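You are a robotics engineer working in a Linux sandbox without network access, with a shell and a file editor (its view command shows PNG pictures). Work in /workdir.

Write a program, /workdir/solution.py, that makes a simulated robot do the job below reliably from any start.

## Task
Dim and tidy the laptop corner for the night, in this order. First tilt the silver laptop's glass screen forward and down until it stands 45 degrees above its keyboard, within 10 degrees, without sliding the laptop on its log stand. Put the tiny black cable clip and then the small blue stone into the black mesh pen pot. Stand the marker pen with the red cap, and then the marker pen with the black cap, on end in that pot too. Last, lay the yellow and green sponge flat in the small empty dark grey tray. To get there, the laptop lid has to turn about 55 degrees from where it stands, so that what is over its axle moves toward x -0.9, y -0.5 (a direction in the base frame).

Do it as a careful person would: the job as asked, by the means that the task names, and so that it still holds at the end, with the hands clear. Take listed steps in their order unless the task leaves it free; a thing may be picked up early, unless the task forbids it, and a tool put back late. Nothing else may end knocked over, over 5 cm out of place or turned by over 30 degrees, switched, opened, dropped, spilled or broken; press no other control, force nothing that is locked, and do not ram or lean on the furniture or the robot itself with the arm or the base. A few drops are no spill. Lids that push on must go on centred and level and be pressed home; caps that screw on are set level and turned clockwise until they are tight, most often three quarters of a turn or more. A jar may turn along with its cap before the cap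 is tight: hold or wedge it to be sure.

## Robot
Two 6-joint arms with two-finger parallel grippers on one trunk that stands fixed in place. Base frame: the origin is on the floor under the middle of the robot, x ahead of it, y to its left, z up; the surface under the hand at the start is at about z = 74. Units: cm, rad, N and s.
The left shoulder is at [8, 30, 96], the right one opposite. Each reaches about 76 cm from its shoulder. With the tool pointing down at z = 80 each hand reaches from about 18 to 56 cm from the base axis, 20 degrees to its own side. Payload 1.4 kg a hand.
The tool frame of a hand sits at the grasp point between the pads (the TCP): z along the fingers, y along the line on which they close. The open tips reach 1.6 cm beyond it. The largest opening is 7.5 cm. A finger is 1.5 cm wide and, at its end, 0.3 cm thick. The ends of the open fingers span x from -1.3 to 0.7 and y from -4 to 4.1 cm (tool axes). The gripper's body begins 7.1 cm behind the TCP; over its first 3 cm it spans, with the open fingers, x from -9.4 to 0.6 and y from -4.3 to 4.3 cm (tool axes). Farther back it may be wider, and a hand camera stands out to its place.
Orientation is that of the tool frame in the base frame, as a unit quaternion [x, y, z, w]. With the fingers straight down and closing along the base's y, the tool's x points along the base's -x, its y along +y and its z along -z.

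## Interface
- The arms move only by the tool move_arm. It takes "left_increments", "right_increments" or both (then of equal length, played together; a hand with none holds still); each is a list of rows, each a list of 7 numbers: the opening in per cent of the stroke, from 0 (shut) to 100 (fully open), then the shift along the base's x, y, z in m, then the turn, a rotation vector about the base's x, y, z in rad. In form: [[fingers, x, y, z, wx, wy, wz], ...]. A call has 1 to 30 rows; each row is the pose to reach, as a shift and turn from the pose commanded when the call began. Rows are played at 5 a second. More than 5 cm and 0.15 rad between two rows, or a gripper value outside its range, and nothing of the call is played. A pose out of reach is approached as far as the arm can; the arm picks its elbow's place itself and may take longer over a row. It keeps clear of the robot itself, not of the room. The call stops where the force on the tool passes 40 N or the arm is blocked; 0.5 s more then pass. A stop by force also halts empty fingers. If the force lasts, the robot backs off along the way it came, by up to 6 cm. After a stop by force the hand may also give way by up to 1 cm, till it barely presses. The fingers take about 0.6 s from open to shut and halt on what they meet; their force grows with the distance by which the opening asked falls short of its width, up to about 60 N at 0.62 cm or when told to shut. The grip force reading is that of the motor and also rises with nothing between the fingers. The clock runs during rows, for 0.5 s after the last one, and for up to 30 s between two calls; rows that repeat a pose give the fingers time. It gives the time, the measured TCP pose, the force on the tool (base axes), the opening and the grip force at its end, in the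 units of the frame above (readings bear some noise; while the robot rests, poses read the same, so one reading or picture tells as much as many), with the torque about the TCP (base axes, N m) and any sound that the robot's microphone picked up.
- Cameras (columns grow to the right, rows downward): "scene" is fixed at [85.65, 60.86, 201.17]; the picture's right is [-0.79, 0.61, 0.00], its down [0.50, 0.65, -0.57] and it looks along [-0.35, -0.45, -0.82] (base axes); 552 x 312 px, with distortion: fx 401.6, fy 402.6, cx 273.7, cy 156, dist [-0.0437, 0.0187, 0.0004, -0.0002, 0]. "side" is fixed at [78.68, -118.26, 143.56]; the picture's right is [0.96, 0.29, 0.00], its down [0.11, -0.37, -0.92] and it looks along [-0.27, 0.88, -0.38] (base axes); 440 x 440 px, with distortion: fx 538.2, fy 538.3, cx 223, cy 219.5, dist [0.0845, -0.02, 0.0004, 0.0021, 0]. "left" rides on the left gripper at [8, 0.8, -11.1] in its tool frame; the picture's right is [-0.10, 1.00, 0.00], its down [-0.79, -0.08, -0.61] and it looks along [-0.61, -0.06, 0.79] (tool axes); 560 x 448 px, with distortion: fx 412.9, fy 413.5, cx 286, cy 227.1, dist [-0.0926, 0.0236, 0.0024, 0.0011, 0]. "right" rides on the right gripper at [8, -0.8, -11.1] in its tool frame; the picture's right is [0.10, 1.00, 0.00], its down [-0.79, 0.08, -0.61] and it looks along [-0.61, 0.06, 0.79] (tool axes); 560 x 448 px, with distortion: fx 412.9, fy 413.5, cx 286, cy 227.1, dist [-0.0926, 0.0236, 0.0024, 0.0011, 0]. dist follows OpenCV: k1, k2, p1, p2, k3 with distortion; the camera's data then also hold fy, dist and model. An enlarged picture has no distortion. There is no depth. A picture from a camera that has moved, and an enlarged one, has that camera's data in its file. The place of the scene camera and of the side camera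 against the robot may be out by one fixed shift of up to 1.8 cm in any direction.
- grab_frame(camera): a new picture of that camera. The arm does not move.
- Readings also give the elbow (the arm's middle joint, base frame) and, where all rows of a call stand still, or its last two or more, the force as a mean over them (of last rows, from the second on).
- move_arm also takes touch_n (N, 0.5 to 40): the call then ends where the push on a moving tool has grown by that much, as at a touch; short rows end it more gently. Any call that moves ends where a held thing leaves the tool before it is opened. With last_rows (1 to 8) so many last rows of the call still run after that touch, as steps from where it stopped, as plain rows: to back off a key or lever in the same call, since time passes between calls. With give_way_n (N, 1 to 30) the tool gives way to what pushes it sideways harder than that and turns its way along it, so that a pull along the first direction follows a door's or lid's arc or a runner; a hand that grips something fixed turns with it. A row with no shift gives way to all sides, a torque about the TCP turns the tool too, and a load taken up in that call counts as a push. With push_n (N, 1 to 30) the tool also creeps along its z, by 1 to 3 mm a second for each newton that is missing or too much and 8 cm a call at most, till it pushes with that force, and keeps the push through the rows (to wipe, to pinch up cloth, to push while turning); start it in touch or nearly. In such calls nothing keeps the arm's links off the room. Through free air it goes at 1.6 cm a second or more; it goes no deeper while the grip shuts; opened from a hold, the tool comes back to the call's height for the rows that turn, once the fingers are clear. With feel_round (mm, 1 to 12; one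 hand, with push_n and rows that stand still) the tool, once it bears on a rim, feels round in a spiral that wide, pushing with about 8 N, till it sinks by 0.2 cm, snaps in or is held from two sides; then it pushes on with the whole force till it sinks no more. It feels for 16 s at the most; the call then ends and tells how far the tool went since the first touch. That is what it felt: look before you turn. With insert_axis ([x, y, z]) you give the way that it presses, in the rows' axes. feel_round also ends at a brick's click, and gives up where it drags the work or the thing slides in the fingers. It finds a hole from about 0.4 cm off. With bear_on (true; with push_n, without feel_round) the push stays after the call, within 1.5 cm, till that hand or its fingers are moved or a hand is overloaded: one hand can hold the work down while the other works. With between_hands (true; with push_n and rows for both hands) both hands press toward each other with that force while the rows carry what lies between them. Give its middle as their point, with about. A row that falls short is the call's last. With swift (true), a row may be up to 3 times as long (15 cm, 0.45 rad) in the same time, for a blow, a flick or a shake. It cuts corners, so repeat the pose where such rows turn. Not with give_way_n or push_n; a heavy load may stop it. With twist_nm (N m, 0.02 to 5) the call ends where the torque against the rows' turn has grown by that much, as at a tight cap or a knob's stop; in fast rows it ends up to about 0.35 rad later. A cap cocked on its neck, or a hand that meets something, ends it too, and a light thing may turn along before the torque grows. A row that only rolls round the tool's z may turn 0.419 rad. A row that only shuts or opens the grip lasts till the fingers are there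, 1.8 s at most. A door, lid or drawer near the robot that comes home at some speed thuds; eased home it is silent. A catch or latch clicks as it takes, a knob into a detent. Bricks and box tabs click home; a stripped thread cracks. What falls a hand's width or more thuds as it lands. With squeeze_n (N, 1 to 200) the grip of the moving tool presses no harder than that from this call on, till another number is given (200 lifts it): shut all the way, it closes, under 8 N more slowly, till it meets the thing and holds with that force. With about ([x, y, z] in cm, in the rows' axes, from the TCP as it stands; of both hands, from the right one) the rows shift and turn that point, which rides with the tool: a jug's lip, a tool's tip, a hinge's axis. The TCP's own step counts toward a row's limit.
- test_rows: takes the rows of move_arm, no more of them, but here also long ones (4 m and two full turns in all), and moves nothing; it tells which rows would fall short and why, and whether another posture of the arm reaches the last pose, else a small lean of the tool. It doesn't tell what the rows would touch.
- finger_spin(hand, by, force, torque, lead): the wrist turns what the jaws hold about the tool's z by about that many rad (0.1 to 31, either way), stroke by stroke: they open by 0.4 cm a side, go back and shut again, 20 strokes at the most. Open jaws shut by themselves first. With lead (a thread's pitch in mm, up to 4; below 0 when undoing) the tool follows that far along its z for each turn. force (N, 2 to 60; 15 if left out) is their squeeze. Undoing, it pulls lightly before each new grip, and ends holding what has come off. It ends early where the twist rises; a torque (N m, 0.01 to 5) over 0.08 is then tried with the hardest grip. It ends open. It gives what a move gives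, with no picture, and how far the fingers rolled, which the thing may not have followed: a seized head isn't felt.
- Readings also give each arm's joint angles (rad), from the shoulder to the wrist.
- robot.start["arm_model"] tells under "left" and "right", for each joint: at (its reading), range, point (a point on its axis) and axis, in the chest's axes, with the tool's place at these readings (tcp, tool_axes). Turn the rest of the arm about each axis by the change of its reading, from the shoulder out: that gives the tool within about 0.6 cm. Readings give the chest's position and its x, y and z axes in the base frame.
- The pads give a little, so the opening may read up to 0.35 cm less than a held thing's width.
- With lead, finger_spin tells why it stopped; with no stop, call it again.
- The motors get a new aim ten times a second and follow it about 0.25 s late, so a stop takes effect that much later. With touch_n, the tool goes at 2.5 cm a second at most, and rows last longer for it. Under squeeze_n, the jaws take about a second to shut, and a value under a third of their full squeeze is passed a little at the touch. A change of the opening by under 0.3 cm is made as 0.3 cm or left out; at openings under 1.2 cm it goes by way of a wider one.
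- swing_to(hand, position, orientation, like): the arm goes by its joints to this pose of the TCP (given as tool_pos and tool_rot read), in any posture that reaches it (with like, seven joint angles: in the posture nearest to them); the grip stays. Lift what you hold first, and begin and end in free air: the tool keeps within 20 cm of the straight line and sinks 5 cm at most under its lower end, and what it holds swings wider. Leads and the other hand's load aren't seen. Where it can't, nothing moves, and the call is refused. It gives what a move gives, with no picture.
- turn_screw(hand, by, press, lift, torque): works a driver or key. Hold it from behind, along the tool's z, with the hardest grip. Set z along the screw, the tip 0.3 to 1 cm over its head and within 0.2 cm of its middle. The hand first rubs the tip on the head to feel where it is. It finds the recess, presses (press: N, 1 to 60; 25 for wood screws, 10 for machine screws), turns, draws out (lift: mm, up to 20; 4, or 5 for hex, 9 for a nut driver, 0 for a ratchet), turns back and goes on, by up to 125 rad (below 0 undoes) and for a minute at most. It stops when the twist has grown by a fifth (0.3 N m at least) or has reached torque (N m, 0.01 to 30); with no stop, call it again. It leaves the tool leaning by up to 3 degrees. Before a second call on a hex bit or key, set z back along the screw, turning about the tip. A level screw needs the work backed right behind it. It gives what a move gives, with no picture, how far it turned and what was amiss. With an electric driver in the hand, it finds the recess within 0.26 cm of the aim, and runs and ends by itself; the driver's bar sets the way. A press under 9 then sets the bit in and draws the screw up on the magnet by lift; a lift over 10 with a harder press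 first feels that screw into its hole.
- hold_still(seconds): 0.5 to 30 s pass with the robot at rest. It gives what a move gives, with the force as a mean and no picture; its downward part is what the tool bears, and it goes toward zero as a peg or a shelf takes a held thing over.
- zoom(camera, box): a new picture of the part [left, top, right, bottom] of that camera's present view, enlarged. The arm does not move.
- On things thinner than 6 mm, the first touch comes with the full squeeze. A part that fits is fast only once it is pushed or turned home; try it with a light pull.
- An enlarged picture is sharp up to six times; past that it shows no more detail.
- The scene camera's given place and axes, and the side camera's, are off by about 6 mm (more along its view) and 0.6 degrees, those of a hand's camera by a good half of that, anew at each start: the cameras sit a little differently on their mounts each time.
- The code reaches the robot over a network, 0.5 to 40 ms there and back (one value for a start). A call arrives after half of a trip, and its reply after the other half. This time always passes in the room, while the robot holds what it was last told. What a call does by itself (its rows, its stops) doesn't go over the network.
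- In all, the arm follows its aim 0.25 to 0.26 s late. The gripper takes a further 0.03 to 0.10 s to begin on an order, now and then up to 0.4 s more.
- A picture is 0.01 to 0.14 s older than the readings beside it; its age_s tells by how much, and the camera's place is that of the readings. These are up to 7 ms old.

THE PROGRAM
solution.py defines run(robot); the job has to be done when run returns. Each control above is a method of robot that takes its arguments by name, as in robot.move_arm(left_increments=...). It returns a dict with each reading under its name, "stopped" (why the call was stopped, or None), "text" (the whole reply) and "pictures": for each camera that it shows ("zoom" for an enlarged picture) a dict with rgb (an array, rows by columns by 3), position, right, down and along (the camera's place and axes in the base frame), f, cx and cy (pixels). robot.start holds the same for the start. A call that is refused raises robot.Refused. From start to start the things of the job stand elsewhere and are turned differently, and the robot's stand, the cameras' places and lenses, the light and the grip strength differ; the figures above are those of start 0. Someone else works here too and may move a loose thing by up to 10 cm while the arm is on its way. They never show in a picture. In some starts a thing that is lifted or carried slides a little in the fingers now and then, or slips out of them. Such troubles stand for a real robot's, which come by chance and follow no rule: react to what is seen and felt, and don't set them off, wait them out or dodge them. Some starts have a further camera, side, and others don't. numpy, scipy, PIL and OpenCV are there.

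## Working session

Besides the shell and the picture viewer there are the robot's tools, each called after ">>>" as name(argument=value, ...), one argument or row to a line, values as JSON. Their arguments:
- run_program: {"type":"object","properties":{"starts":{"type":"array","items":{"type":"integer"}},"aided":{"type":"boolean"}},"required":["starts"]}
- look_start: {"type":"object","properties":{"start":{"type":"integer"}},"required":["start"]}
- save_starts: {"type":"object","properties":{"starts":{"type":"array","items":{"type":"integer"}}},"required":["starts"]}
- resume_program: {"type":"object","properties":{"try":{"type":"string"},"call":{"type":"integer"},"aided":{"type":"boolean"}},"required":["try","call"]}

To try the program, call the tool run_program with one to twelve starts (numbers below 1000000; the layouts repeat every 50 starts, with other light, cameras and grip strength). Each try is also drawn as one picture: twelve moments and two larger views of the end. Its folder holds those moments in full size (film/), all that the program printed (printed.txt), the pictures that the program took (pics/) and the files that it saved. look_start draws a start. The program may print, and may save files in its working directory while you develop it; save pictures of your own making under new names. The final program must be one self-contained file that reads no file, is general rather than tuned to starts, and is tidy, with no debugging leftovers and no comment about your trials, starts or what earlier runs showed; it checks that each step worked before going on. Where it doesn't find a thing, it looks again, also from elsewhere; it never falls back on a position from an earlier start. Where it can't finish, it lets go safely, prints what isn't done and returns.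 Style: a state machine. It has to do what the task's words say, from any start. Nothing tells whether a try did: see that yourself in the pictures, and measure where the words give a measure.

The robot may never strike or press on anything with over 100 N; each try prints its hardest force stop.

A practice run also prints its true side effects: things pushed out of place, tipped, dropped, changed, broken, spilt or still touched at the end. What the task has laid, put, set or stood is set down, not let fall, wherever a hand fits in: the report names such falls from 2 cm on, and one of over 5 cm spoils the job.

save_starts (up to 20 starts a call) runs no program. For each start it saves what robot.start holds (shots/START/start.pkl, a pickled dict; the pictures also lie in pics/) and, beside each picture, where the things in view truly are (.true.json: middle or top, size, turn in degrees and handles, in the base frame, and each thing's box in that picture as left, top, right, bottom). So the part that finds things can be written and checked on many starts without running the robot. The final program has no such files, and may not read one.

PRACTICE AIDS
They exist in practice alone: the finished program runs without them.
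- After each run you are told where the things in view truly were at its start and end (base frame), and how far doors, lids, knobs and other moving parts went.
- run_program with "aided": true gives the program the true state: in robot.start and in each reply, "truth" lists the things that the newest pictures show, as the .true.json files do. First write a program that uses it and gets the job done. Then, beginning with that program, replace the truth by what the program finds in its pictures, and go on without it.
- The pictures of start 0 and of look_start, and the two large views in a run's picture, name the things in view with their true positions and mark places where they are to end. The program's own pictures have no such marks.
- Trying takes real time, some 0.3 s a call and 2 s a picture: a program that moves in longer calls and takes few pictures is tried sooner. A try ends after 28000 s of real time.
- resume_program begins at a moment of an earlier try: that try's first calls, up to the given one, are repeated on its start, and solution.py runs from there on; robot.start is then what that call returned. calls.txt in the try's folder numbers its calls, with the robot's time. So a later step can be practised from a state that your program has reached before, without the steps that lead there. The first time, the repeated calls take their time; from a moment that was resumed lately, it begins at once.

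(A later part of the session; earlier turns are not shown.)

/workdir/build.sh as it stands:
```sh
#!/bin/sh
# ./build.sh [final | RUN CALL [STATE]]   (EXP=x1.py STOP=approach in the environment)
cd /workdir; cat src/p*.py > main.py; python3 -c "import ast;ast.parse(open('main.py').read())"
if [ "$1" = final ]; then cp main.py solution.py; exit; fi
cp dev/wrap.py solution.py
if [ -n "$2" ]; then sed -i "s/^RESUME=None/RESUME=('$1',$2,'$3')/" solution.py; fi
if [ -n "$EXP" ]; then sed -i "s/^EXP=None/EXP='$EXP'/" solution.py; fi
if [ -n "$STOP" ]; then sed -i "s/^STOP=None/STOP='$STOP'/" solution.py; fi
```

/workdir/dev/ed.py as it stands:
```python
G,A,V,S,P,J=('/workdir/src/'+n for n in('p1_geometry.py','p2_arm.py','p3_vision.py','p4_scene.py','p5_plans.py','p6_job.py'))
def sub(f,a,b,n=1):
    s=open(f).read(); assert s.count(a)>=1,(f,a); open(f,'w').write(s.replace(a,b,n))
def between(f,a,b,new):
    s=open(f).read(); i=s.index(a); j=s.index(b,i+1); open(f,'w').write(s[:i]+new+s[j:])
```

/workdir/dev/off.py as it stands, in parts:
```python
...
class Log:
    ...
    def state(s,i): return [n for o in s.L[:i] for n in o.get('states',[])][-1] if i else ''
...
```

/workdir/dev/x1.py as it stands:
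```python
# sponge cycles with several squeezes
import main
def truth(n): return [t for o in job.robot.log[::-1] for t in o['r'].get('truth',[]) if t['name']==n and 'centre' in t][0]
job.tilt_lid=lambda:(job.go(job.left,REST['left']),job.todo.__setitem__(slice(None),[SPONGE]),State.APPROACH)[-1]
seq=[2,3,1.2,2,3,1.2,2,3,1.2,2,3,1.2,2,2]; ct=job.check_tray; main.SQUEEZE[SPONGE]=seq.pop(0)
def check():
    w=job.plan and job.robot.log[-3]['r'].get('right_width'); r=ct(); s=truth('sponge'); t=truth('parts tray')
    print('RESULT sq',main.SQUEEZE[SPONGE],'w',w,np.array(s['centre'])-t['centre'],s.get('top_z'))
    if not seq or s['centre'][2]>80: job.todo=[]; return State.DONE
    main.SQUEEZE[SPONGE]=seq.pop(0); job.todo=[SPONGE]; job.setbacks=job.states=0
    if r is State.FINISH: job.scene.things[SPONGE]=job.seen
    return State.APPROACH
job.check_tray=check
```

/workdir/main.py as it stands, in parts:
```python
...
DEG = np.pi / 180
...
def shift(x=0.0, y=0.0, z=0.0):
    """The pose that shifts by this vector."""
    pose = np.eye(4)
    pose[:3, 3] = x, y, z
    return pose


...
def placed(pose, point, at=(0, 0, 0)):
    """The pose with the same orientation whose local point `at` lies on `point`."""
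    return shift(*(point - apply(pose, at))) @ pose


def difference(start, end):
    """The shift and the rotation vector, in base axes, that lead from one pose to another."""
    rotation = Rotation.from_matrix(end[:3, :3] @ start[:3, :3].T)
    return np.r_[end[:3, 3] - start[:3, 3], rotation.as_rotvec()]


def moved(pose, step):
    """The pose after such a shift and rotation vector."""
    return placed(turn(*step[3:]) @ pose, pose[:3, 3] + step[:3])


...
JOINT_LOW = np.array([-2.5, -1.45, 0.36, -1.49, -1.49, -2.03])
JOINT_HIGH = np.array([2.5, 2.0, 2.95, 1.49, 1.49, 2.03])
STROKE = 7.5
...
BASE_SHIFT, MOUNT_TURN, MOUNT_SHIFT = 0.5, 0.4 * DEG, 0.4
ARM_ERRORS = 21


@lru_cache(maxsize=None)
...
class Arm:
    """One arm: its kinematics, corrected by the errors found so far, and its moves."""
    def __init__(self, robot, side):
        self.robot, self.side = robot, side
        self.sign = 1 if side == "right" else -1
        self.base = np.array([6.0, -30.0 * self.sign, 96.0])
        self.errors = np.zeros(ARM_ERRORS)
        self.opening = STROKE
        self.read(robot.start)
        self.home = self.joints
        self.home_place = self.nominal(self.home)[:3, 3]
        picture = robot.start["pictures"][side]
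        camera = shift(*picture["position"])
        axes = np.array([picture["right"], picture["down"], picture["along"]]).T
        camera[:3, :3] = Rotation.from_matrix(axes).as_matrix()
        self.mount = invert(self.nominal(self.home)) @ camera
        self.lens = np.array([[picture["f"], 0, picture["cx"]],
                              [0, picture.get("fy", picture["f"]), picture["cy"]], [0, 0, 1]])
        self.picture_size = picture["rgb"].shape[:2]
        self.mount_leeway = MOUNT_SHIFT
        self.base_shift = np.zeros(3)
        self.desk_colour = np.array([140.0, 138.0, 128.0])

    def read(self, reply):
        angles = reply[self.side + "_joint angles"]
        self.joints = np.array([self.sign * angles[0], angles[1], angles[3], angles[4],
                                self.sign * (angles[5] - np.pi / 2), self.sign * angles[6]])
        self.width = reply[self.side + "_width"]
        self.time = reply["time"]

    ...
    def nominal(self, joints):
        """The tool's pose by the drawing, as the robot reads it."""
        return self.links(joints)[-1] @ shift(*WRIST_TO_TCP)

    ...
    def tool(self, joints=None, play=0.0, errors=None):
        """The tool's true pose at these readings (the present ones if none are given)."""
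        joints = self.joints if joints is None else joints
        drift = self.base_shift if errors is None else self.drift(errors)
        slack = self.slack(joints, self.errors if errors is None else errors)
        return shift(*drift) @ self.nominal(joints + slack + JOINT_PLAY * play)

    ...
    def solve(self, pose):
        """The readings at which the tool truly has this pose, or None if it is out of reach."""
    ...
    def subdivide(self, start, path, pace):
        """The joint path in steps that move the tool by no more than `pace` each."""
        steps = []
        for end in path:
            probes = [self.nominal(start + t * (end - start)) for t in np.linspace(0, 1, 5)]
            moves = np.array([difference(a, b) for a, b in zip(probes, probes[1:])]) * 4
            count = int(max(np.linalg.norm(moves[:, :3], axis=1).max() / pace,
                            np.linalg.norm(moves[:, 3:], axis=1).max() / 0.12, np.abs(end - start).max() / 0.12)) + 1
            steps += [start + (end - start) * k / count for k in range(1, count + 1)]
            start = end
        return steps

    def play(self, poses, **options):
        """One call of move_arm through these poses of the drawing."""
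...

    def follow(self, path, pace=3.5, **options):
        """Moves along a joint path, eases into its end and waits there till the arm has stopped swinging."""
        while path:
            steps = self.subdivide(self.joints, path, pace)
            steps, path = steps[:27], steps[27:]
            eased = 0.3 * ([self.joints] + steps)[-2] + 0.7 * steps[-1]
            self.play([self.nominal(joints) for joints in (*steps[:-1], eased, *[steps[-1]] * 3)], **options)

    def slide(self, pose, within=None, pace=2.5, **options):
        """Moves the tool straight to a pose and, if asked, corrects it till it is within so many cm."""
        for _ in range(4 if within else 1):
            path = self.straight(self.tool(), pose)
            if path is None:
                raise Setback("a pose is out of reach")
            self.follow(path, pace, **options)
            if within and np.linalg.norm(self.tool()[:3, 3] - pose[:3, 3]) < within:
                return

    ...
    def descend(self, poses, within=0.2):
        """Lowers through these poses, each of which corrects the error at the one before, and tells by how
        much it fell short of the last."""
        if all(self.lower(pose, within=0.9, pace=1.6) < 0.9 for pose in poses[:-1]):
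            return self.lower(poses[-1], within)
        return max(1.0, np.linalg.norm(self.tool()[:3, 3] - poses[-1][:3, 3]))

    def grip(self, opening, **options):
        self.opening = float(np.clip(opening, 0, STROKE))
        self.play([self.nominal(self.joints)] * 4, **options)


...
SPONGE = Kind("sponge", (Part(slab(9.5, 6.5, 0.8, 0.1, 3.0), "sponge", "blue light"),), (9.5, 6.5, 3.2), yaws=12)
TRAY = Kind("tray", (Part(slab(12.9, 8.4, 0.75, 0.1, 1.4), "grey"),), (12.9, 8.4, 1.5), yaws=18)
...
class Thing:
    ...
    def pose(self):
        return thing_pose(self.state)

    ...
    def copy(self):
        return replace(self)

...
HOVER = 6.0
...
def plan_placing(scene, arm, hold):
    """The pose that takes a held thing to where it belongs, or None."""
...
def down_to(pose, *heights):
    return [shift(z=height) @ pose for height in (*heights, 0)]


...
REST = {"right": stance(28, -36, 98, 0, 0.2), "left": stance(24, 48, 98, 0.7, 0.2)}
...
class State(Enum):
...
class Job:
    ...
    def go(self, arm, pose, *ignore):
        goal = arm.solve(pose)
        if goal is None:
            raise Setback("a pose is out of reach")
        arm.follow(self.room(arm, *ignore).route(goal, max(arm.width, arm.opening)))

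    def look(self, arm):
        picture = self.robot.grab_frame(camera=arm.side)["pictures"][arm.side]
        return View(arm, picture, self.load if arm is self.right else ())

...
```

View /workdir/view/a.png

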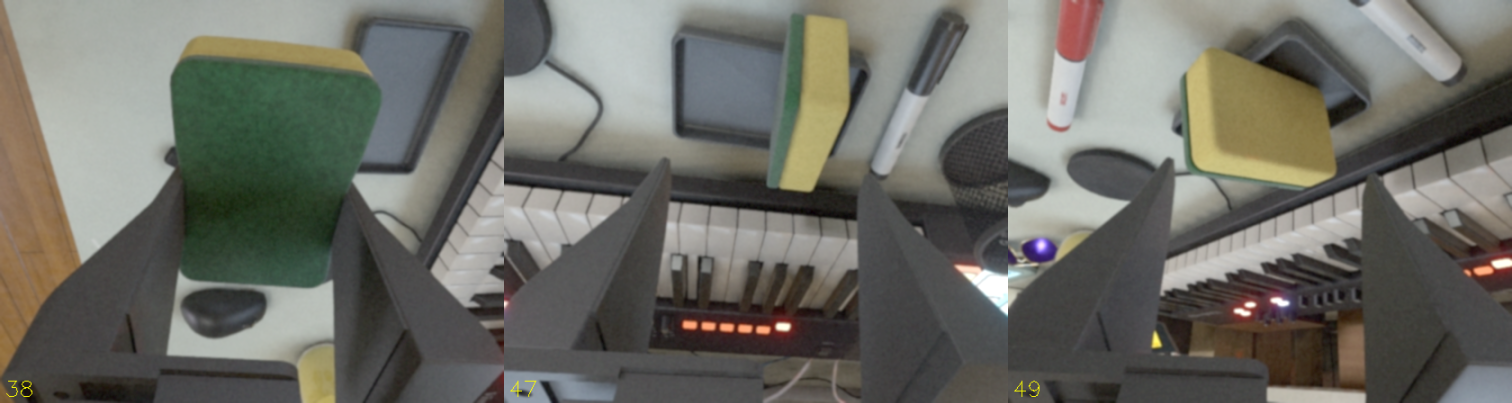

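```bash
cd /workdir/dev; cat > t35.py <<'E'
from off import *
def series(d,side='right'):
    G=Log(d); a=Arm(G.rb,side); cmd=a.nominal(a.joints); q0=a.joints; c0=q0; out=[]
    for o in G.L[1:]:
        if o['name']!='move_arm': continue
        if side+'_increments' not in o['args']: continue
        rows=np.array(o['args'][side+'_increments'])[:,1:]*[100,100,100,1,1,1]
        P=[moved(cmd,r) for r in rows]; cmd=P[-1]; a.read(o['r'])
        if o['r']['stopped']: break
        lo,hi=JOINT_LOW.copy(),JOINT_HIGH.copy(); JOINT_LOW[:]-=.3; JOINT_HIGH[:]+=.3
        C=[a.solve(p) for p in P]; JOINT_LOW[:]=lo; JOINT_HIGH[:]=hi
        if any(c is None for c in C): break
        out.append((np.array([c0]+C),q0,a.joints,o['args'].get('touch_n'))); q0=a.joints; c0=C[-1]
    return out
if __name__=='__main__':
  for d in sys.argv[1:]:
    O=series(d); print(d,len(O))
    for j in range(6):
        X=[];Y=[]
        for C,q0,q1,tn in O:
            tail=C[-1,j]-C[max(-8,-len(C)),j]; mono=np.all(np.diff(C[-8:,j])*np.sign(tail)>=-1e-3)
            if abs(tail)>.04 and mono: X.append([np.sign(tail),1,np.cos(q1[1]),np.sin(q1[1]),np.sin(q1[1:4].sum()),np.sin(q1[1:3].sum())]); Y.append(np.degrees(q1[j]-C[-1,j]))
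        X,Y=np.array(X),np.array(Y); k=np.linalg.lstsq(X,Y,rcond=None)[0]; print(' ',j,len(Y),'b',round(-k[0],2),'res',round((Y-X@k).std(),2),'raw',round(Y.std(),2),k[2:])
E
python3 t35.py 017_start57 017_start12 020_start62
```

```text
017_start57 152
  0 44 b 0.18 res 0.13 raw 0.22 [ 0.38  0.08 -0.04 -0.  ]
  1 87 b 0.6 res 0.58 raw 1.24 [1.16 0.74 0.22 3.57]
  2 68 b 0.11 res 1.06 raw 1.15 [-1.15 -0.52 -0.   -2.95]
  3 97 b 0.12 res 1.19 raw 1.27 [ 1.11  0.17 -0.01 -1.63]
  4 33 b 0.36 res 0.12 raw 0.37 [ 0.36  0.07 -0.14  0.36]
  5 57 b 0.34 res 0.14 raw 0.37 [ 0.31  0.01 -0.06  0.  ]
017_start12 212
  0 38 b 0.19 res 0.15 raw 0.26 [-0.21 -0.19 -0.04  0.08]
  1 104 b 0.74 res 0.4 raw 0.82 [ 1.38  0.67 -0.23  0.43]
  2 73 b 0.35 res 0.5 raw 0.64 [-0.17  0.03 -0.46 -0.82]
  3 136 b 0.96 res 1.33 raw 1.63 [ 2.96  0.44 -0.23  3.44]
  4 37 b 0.3 res 0.17 raw 0.34 [ 0.04 -0.13  0.08  0.54]
  5 46 b 0.25 res 0.17 raw 0.29 [ 0.31 -0.    0.09  0.27]
020_start62 53
  0 35 b 0.28 res 0.14 raw 0.32 [-0.23 -0.08 -0.   -0.25]
  1 35 b 0.52 res 0.25 raw 0.56 [0.96 0.28 0.35 0.18]
  2 37 b 0.38 res 0.29 raw 0.53 [-0.2   0.36 -0.04 -0.07]
  3 31 b 0.28 res 0.22 raw 0.44 [ 0.03 -0.21  0.45 -0.57]
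  4 21 b 0.28 res 0.1 raw 0.28 [ 0.1   0.02  0.09 -0.81]
  5 38 b 0.27 res 0.16 raw 0.32 [-0.35 -0.05  0.02 -1.17]
```

```bash
cd /workdir/dev; cat > t36.py <<'E'
from off import *
from scipy.optimize import least_squares
def series(d,side='right'):
    G=Log(d); a=Arm(G.rb,side); a.read(G.L[0]['r']); out=[]; JOINT_LOW[:]-=.3; JOINT_HIGH[:]+=.3
    for i,o in enumerate(G.L):
        if o['name']!='move_arm' or side+'_increments' not in o['args']: continue
        rows=np.array(o['args'][side+'_increments'])[:,1:]*[100,100,100,1,1,1]; q0=a.joints; here=a.nominal(q0)
        C=[a.solve(moved(here,r)) for r in rows]; a.read(o['r'])
        if any(c is None for c in C): continue
        out.append((np.array([q0]+C),a.joints,G.state(i),o['r']['stopped']))
    JOINT_LOW[:]+=.3; JOINT_HIGH[:]-=.3
    return out,a
def predict(O,b):
    h=np.zeros(6); E=[]
    for C,q1,st,stop in O:
        h0=h.copy()
        for dq in np.diff(C,axis=0): h=np.clip(h+dq,-b,b)
        E.append(q1-(C[-1]-(h-h0)))
    return np.array(E)
if __name__=='__main__':
  for d in sys.argv[1:]:
    O,a=series(d); use=np.array([not o[3] and o[2]!='stand' and 0.5<np.linalg.norm(difference(a.nominal(o[0][0]),a.nominal(o[0][-1]))[:3])<7 and np.abs(o[0][-1]-o[0][0]).max()<.3 for o in O])
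    b=least_squares(lambda b:np.degrees(predict(O,b*DEG)[use]).ravel(),np.full(6,.3),loss='soft_l1',f_scale=.1).x
    print(d,use.sum(),'b',b,'raw',np.degrees(predict(O,0*b)[use]).std(0),'res',np.degrees(predict(O,b*DEG)[use]).std(0))
    for bb in (0*b,b):
        E=predict(O,bb*DEG); tip=np.array([difference(a.nominal(o[1]),a.nominal(o[1]+e))[:3] for o,e in zip(O,E)]); print('    tip rms',np.sqrt((tip[use]**2).mean(0)))
E
python3 t36.py 017_start57 017_start12 017_start4 020_start62 015_start0
```

```text
017_start57 57 b [0.2  0.62 0.34 0.28 0.25 0.2 ] raw [0.16 0.72 0.53 0.57 0.19 0.23] res [0.12 0.38 0.35 0.48 0.13 0.18]
    tip rms [0.26 0.17 0.57]
    tip rms [0.1  0.09 0.19]
017_start12 46 b [0.07 0.57 0.39 0.41 0.11 0.26] raw [0.12 0.6  0.62 0.53 0.15 0.25] res [0.11 0.2  0.46 0.38 0.14 0.21]
    tip rms [0.27 0.1  0.64]
    tip rms [0.15 0.08 0.19]
017_start4 29 b [0.07 0.7  0.3  0.3  0.18 0.07] raw [0.14 0.61 0.55 0.46 0.19 0.23] res [0.12 0.18 0.36 0.32 0.15 0.2 ]
    tip rms [0.28 0.15 0.65]
    tip rms [0.12 0.09 0.13]
020_start62 11 b [ 0.3   0.48  0.44  0.26  0.31 -0.43] raw [0.17 0.43 0.54 0.41 0.24 0.12] res [0.09 0.27 0.3  0.23 0.11 0.12]
    tip rms [0.23 0.06 0.47]
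    tip rms [0.09 0.06 0.14]
015_start0 40 b [-0.03  0.66  0.44  0.37  0.42  0.32] raw [0.11 0.85 0.67 0.52 0.19 0.26] res [0.11 0.29 0.44 0.4  0.14 0.15]
    tip rms [0.37 0.17 0.76]
    tip rms [0.15 0.08 0.17]
```

```bash
cd /workdir; cat > /tmp/e.py <<'E'
from ed import *
sub(A,'ARM_ERRORS = 21\n','ARM_ERRORS = 21\nJOINT_LAG = np.array([0.2, 0.6, 0.38, 0.32, 0.28, 0.25]) * DEG         # how far friction holds a joint back\n')
sub(A,'        self.opening = STROKE\n','        self.opening = STROKE\n        self.lag = np.zeros(6)\n')
sub(A,'np.linalg.norm(moves[:, 3:], axis=1).max() / 0.12, np.abs','np.linalg.norm(moves[:, 3:], axis=1).max() / 0.1, np.abs')
between(A,'    def follow(self','    def slide(self','''    def follow(self, path, pace=3.0, **options):
        """Moves along a joint path, each joint led by as much as it lags. It eases into the end and waits
        there till the arm has stopped swinging."""
        while path:
            steps = self.subdivide(self.joints, path, pace)
            steps, path = [self.joints] + steps[:26], steps[26:]
            lags = [self.lag]
            for step in np.diff(steps, axis=0):
                lags.append(np.clip(lags[-1] + 6 * step, -JOINT_LAG, JOINT_LAG))
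            aims = np.array(steps) + [lags[1], *lags[1:]] - self.lag
            self.lag = lags[-1]
            self.play([self.nominal(aim) for aim in (*aims[:-1], 0.3 * aims[-2] + 0.7 * aims[-1], *[aims[-1]] * 3)], **options)

''')
E
PYTHONPATH=dev python3 /tmp/e.py; cat > dev/x2.py <<'E'
# sponge release trials in the tray, with the truth
import main
def truth(n): return [t for o in job.robot.log[::-1] for t in o['r'].get('truth',[]) if t['name']==n and 'centre' in t][0]
job.tilt_lid=lambda:(job.go(job.left,REST['left']),job.todo.__setitem__(slice(None),[SPONGE]),State.APPROACH)[-1]
def lay():
    a=job.right; plan=plan_placing(job.scene,a,job.hold); job.go(a,shift(z=HOVER)@plan.pose,TRAY)
    y=plan.pose[:3,1]*[1,1,0]; y/=np.linalg.norm(y); rel=lambda:(np.array(truth('sponge')['centre'])-truth('parts tray')['centre']).round(1)
    print('lean',round(np.arcsin(plan.pose[2,1]),2),'y',y)
    for n,(off,up) in enumerate([(0,0),(0,0),(.3,0),(-.3,0),(.6,0),(-.6,0),(0,.6),(.6,.6),(-.6,.6),(0,-.5),(.6,-.5),(-.6,-.5),(0,0),(.9,0),(-.9,0),(0,0)]):
        P=shift(z=up)@plan.pose
        if n:
            a.descend(down_to(P,1.7),within=.3); a.grip(0,squeeze_n=2); a.grip(0); w=a.width; a.slide(shift(z=3)@P,pace=1.5)
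        else: w=a.width
        a.descend(down_to(P,1.7),within=.3); a.grip(STROKE); r0=rel(); t0=a.tool()[:3,3]; job.look(a)
        if off: a.slide(shift(*off*y)@a.tool())
        a.slide(shift(z=2.8)@a.tool(),pace=1.5); r1=rel(); job.look(a)
        print('\nT',n,off,up,'w',w,r0,r1,'hand',(a.tool()[:3,3]-t0).round(1),end=' ')
        if r1[2]>1.6:
            a.slide(placed(P,t0+off*y),pace=1.5); print('down',rel(),end=' ')
            for s in (1,-1):
                a.slide(placed(P,t0+s*.5*y)); a.slide(shift(z=2.8)@a.tool(),pace=1.5); print('side',s,rel(),end=' ')
                if rel()[2]<1.6: break
                a.slide(placed(P,t0+s*.5*y),pace=1.5)
            if rel()[2]>1.6: break
    job.todo=[]; return State.DONE
job.lay=lay
E
EXP=x2.py ./build.sh
```

```text
(no output)
```

>>> run_program(
  starts=[62],
  aided=true,
)

```text
start 62: the program ran to its end; ended at 152 s after 64 calls; force stops 0; side effects: sponge is still touched; sponge doesn't lie flat; picture: runs/021_start62/film.png
truly, at the start (base frame, cm): laptop lid middle [64.0, 27.9, 95.8], turned to 100.1 degrees (shut 0.0, open 125.0); cable clip middle [42.0, -32.0, 75.1], turned -32.0 degrees; pen pot middle [62.0, -7.0, 78.9], turned -90.0 degrees; blue stone middle [45.4, -15.0, 75.2], turned 16.0 degrees; marker pen middle [48.0, -32.4, 74.9], turned 101.0 degrees; pen pot top [62.0, -7.0, 74.4], turned -90.0 degrees; marker pen middle [59.0, -15.7, 74.9], turned -176.0 degrees; sponge middle [36.7, -23.3, 75.6]; parts tray top [59.8, -26.4, 74.3], turned 88.0 degrees; laptop control key middle [44.7, 32.0, 84.2], slid to -0.0 (shut 0.0, open 0.2); laptop function key middle [45.8, 30.1, 84.2], slid to -0.0 (shut 0.0, open 0.2); laptop alt key middle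 [46.9, 28.2, 84.2], slid to -0.0 (shut 0.0, open 0.2); laptop shift key middle [47.1, 32.1, 84.2], slid to -0.0 (shut 0.0, open 0.2); laptop z key middle [48.8, 29.3, 84.2], slid to -0.0 (shut 0.0, open 0.2); laptop caps key middle [48.5, 34.2, 84.2], slid to -0.0 (shut 0.0, open 0.2); laptop a key middle [49.6, 32.3, 84.2], slid to -0.0 (shut 0.0, open 0.2)
truly, at the end (base frame, cm): laptop lid middle [64.0, 27.9, 95.8], turned to 100.1 degrees (shut 0.0, open 125.0); cable clip middle [42.0, -32.0, 75.1], turned -32.0 degrees; pen pot middle [62.0, -7.0, 78.9], turned -90.0 degrees; blue stone middle [45.4, -15.0, 75.2], turned 16.0 degrees; marker pen middle [48.0, -32.4, 74.9], turned 101.0 degrees; pen pot top [62.0, -7.0, 74.4], turned -90.0 degrees; marker pen middle [59.0, -15.7, 74.9], turned -176.0 degrees; sponge middle [59.5, -26.0, 76.8]; parts tray top [58.4, -26.3, 74.3], turned 89.0 degrees; parts tray middle [58.4, -26.3, 74.8], turned 89.0 degrees; midi keyboard tenor d key middle [72.6, -30.8, 79.4], turned to -0.0 degrees (shut 0.0, open 3.0); midi keyboard low a key middle [73.0, -23.7, 79.4], turned to -0.0 degrees (shut 0.0, open 3.0); midi keyboard low b key middle [73.7, -26.2, 79.4], turned to -0.0 degrees (shut 0.0, open 3.0); midi keyboard low g key middle [73.0, -21.4, 79.4], turned to -0.0 degrees (shut 0.0, open 3.0); midi keyboard tenor c key middle [73.8, -28.3, 79.4], turned to -0.0 degrees (shut 0.0, open 3.0); midi keyboard tenor e key middle [73.8, -33.3, 79.4], turned to -0.0 degrees (shut 0.0, open 3.0)
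truly, parts that move: laptop lid turns from 0 (shut) to 125 (open) degrees: 100.1 at the start, 100.1 to 100.1 on the way, 100.1 at the end; laptop control key slides from 0 (shut) to 2 (open) mm: -0 at the start, -0 to -0 on the way, -0 at the end; laptop function key slides from 0 (shut) to 2 (open) mm: -0 at the start, -0 to -0 on the way, -0 at the end; laptop alt key slides from 0 (shut) to 2 (open) mm: -0 at the start, -0 to -0 on the way, -0 at the end; laptop shift key slides from 0 (shut) to 2 (open) mm: -0 at the start, -0 to -0 on the way, -0 at the end; laptop z key slides from 0 (shut) to 2 (open) mm: -0 at the start, -0 to -0 on the way, -0 at the end; laptop caps key slides from 0 (shut) to 2 (open) mm: -0 at the start, -0 to -0 on the way, -0 at the end; laptop a key slides from 0 (shut) to 2 (open) mm: -0 at the start, -0 to -0 on the way, -0 at the end
[0 t0] survey [17 t28] find_lid [28 t64] approach [32 t98] grasp [37 t109] aim lean 0.1 y [ 1. -0.  0.]

T 0 0 0 w 6.16 [-0.3  0.1  1.2] [-0.3  0.2  1.2] hand [-0.   0.   2.9] 
T 1 0 0 w 6.19 [-0.3  0.3  1.2] [0.2 0.3 1.8] hand [-0.3  0.   2.2] down [0.5 0.2 1.2] side 1 [0.8 0.2 1.8] side -1 [0.9 0.4 3.5] cpu 36 calls 65
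```

```bash
cd /workdir && ls && wc -l src/*.py dev/*.py && cat build.sh
```

```text
__pycache__
build.sh
dev
main.py
pics
runs
shots
solution.py
src
start0
view
   116 src/p1_geometry.py
   233 src/p2_arm.py
   571 src/p3_vision.py
   182 src/p4_scene.py
   402 src/p5_plans.py
   478 src/p6_job.py
     9 dev/calls.py
    18 dev/e0.py
    19 dev/e1.py
    61 dev/e2.py
    39 dev/e3.py
    35 dev/e4.py
    16 dev/e5.py
     5 dev/ed.py
    67 dev/lib.py
    79 dev/off.py
     7 dev/pics.py
    12 dev/rec.py
    13 dev/snap.py
    13 dev/summ.py
    26 dev/t1.py
    17 dev/t10.py
     4 dev/t11.py
    17 dev/t12.py
    14 dev/t13.py
     9 dev/t14.py
    17 dev/t15.py
     5 dev/t16.py
    11 dev/t17.py
    12 dev/t18.py
    10 dev/t19.py
    46 dev/t2.py
    12 dev/t20.py
    11 dev/t21.py
     8 dev/t22.py
     7 dev/t23.py
     5 dev/t24.py
    11 dev/t25.py
     9 dev/t26.py
    13 dev/t27.py
     6 dev/t28.py
    31 dev/t29.py
    27 dev/t3.py
    18 dev/t30.py
    17 dev/t31.py
    16 dev/t32.py
    21 dev/t33.py
     5 dev/t34.py
    23 dev/t35.py
    26 dev/t36.py
    17 dev/t4.py
    16 dev/t5.py
    10 dev/t6.py
    18 dev/t7.py
     5 dev/t8.py
    31 dev/t9.py
    10 dev/tr.py
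    58 dev/vis.py
    41 dev/wrap.py
    13 dev/x1.py
    26 dev/x2.py
  3074 total
#!/bin/sh
# ./build.sh [final | RUN CALL [STATE]]   (EXP=x1.py STOP=approach in the environment)
cd /workdir; cat src/p*.py > main.py; python3 -c "import ast;ast.parse(open('main.py').read())"
if [ "$1" = final ]; then cp main.py solution.py; exit; fi
cp dev/wrap.py solution.py
if [ -n "$2" ]; then sed -i "s/^RESUME=None/RESUME=('$1',$2,'$3')/" solution.py; fi
if [ -n "$EXP" ]; then sed -i "s/^EXP=None/EXP='$EXP'/" solution.py; fi
if [ -n "$STOP" ]; then sed -i "s/^STOP=None/STOP='$STOP'/" solution.py; fi
```

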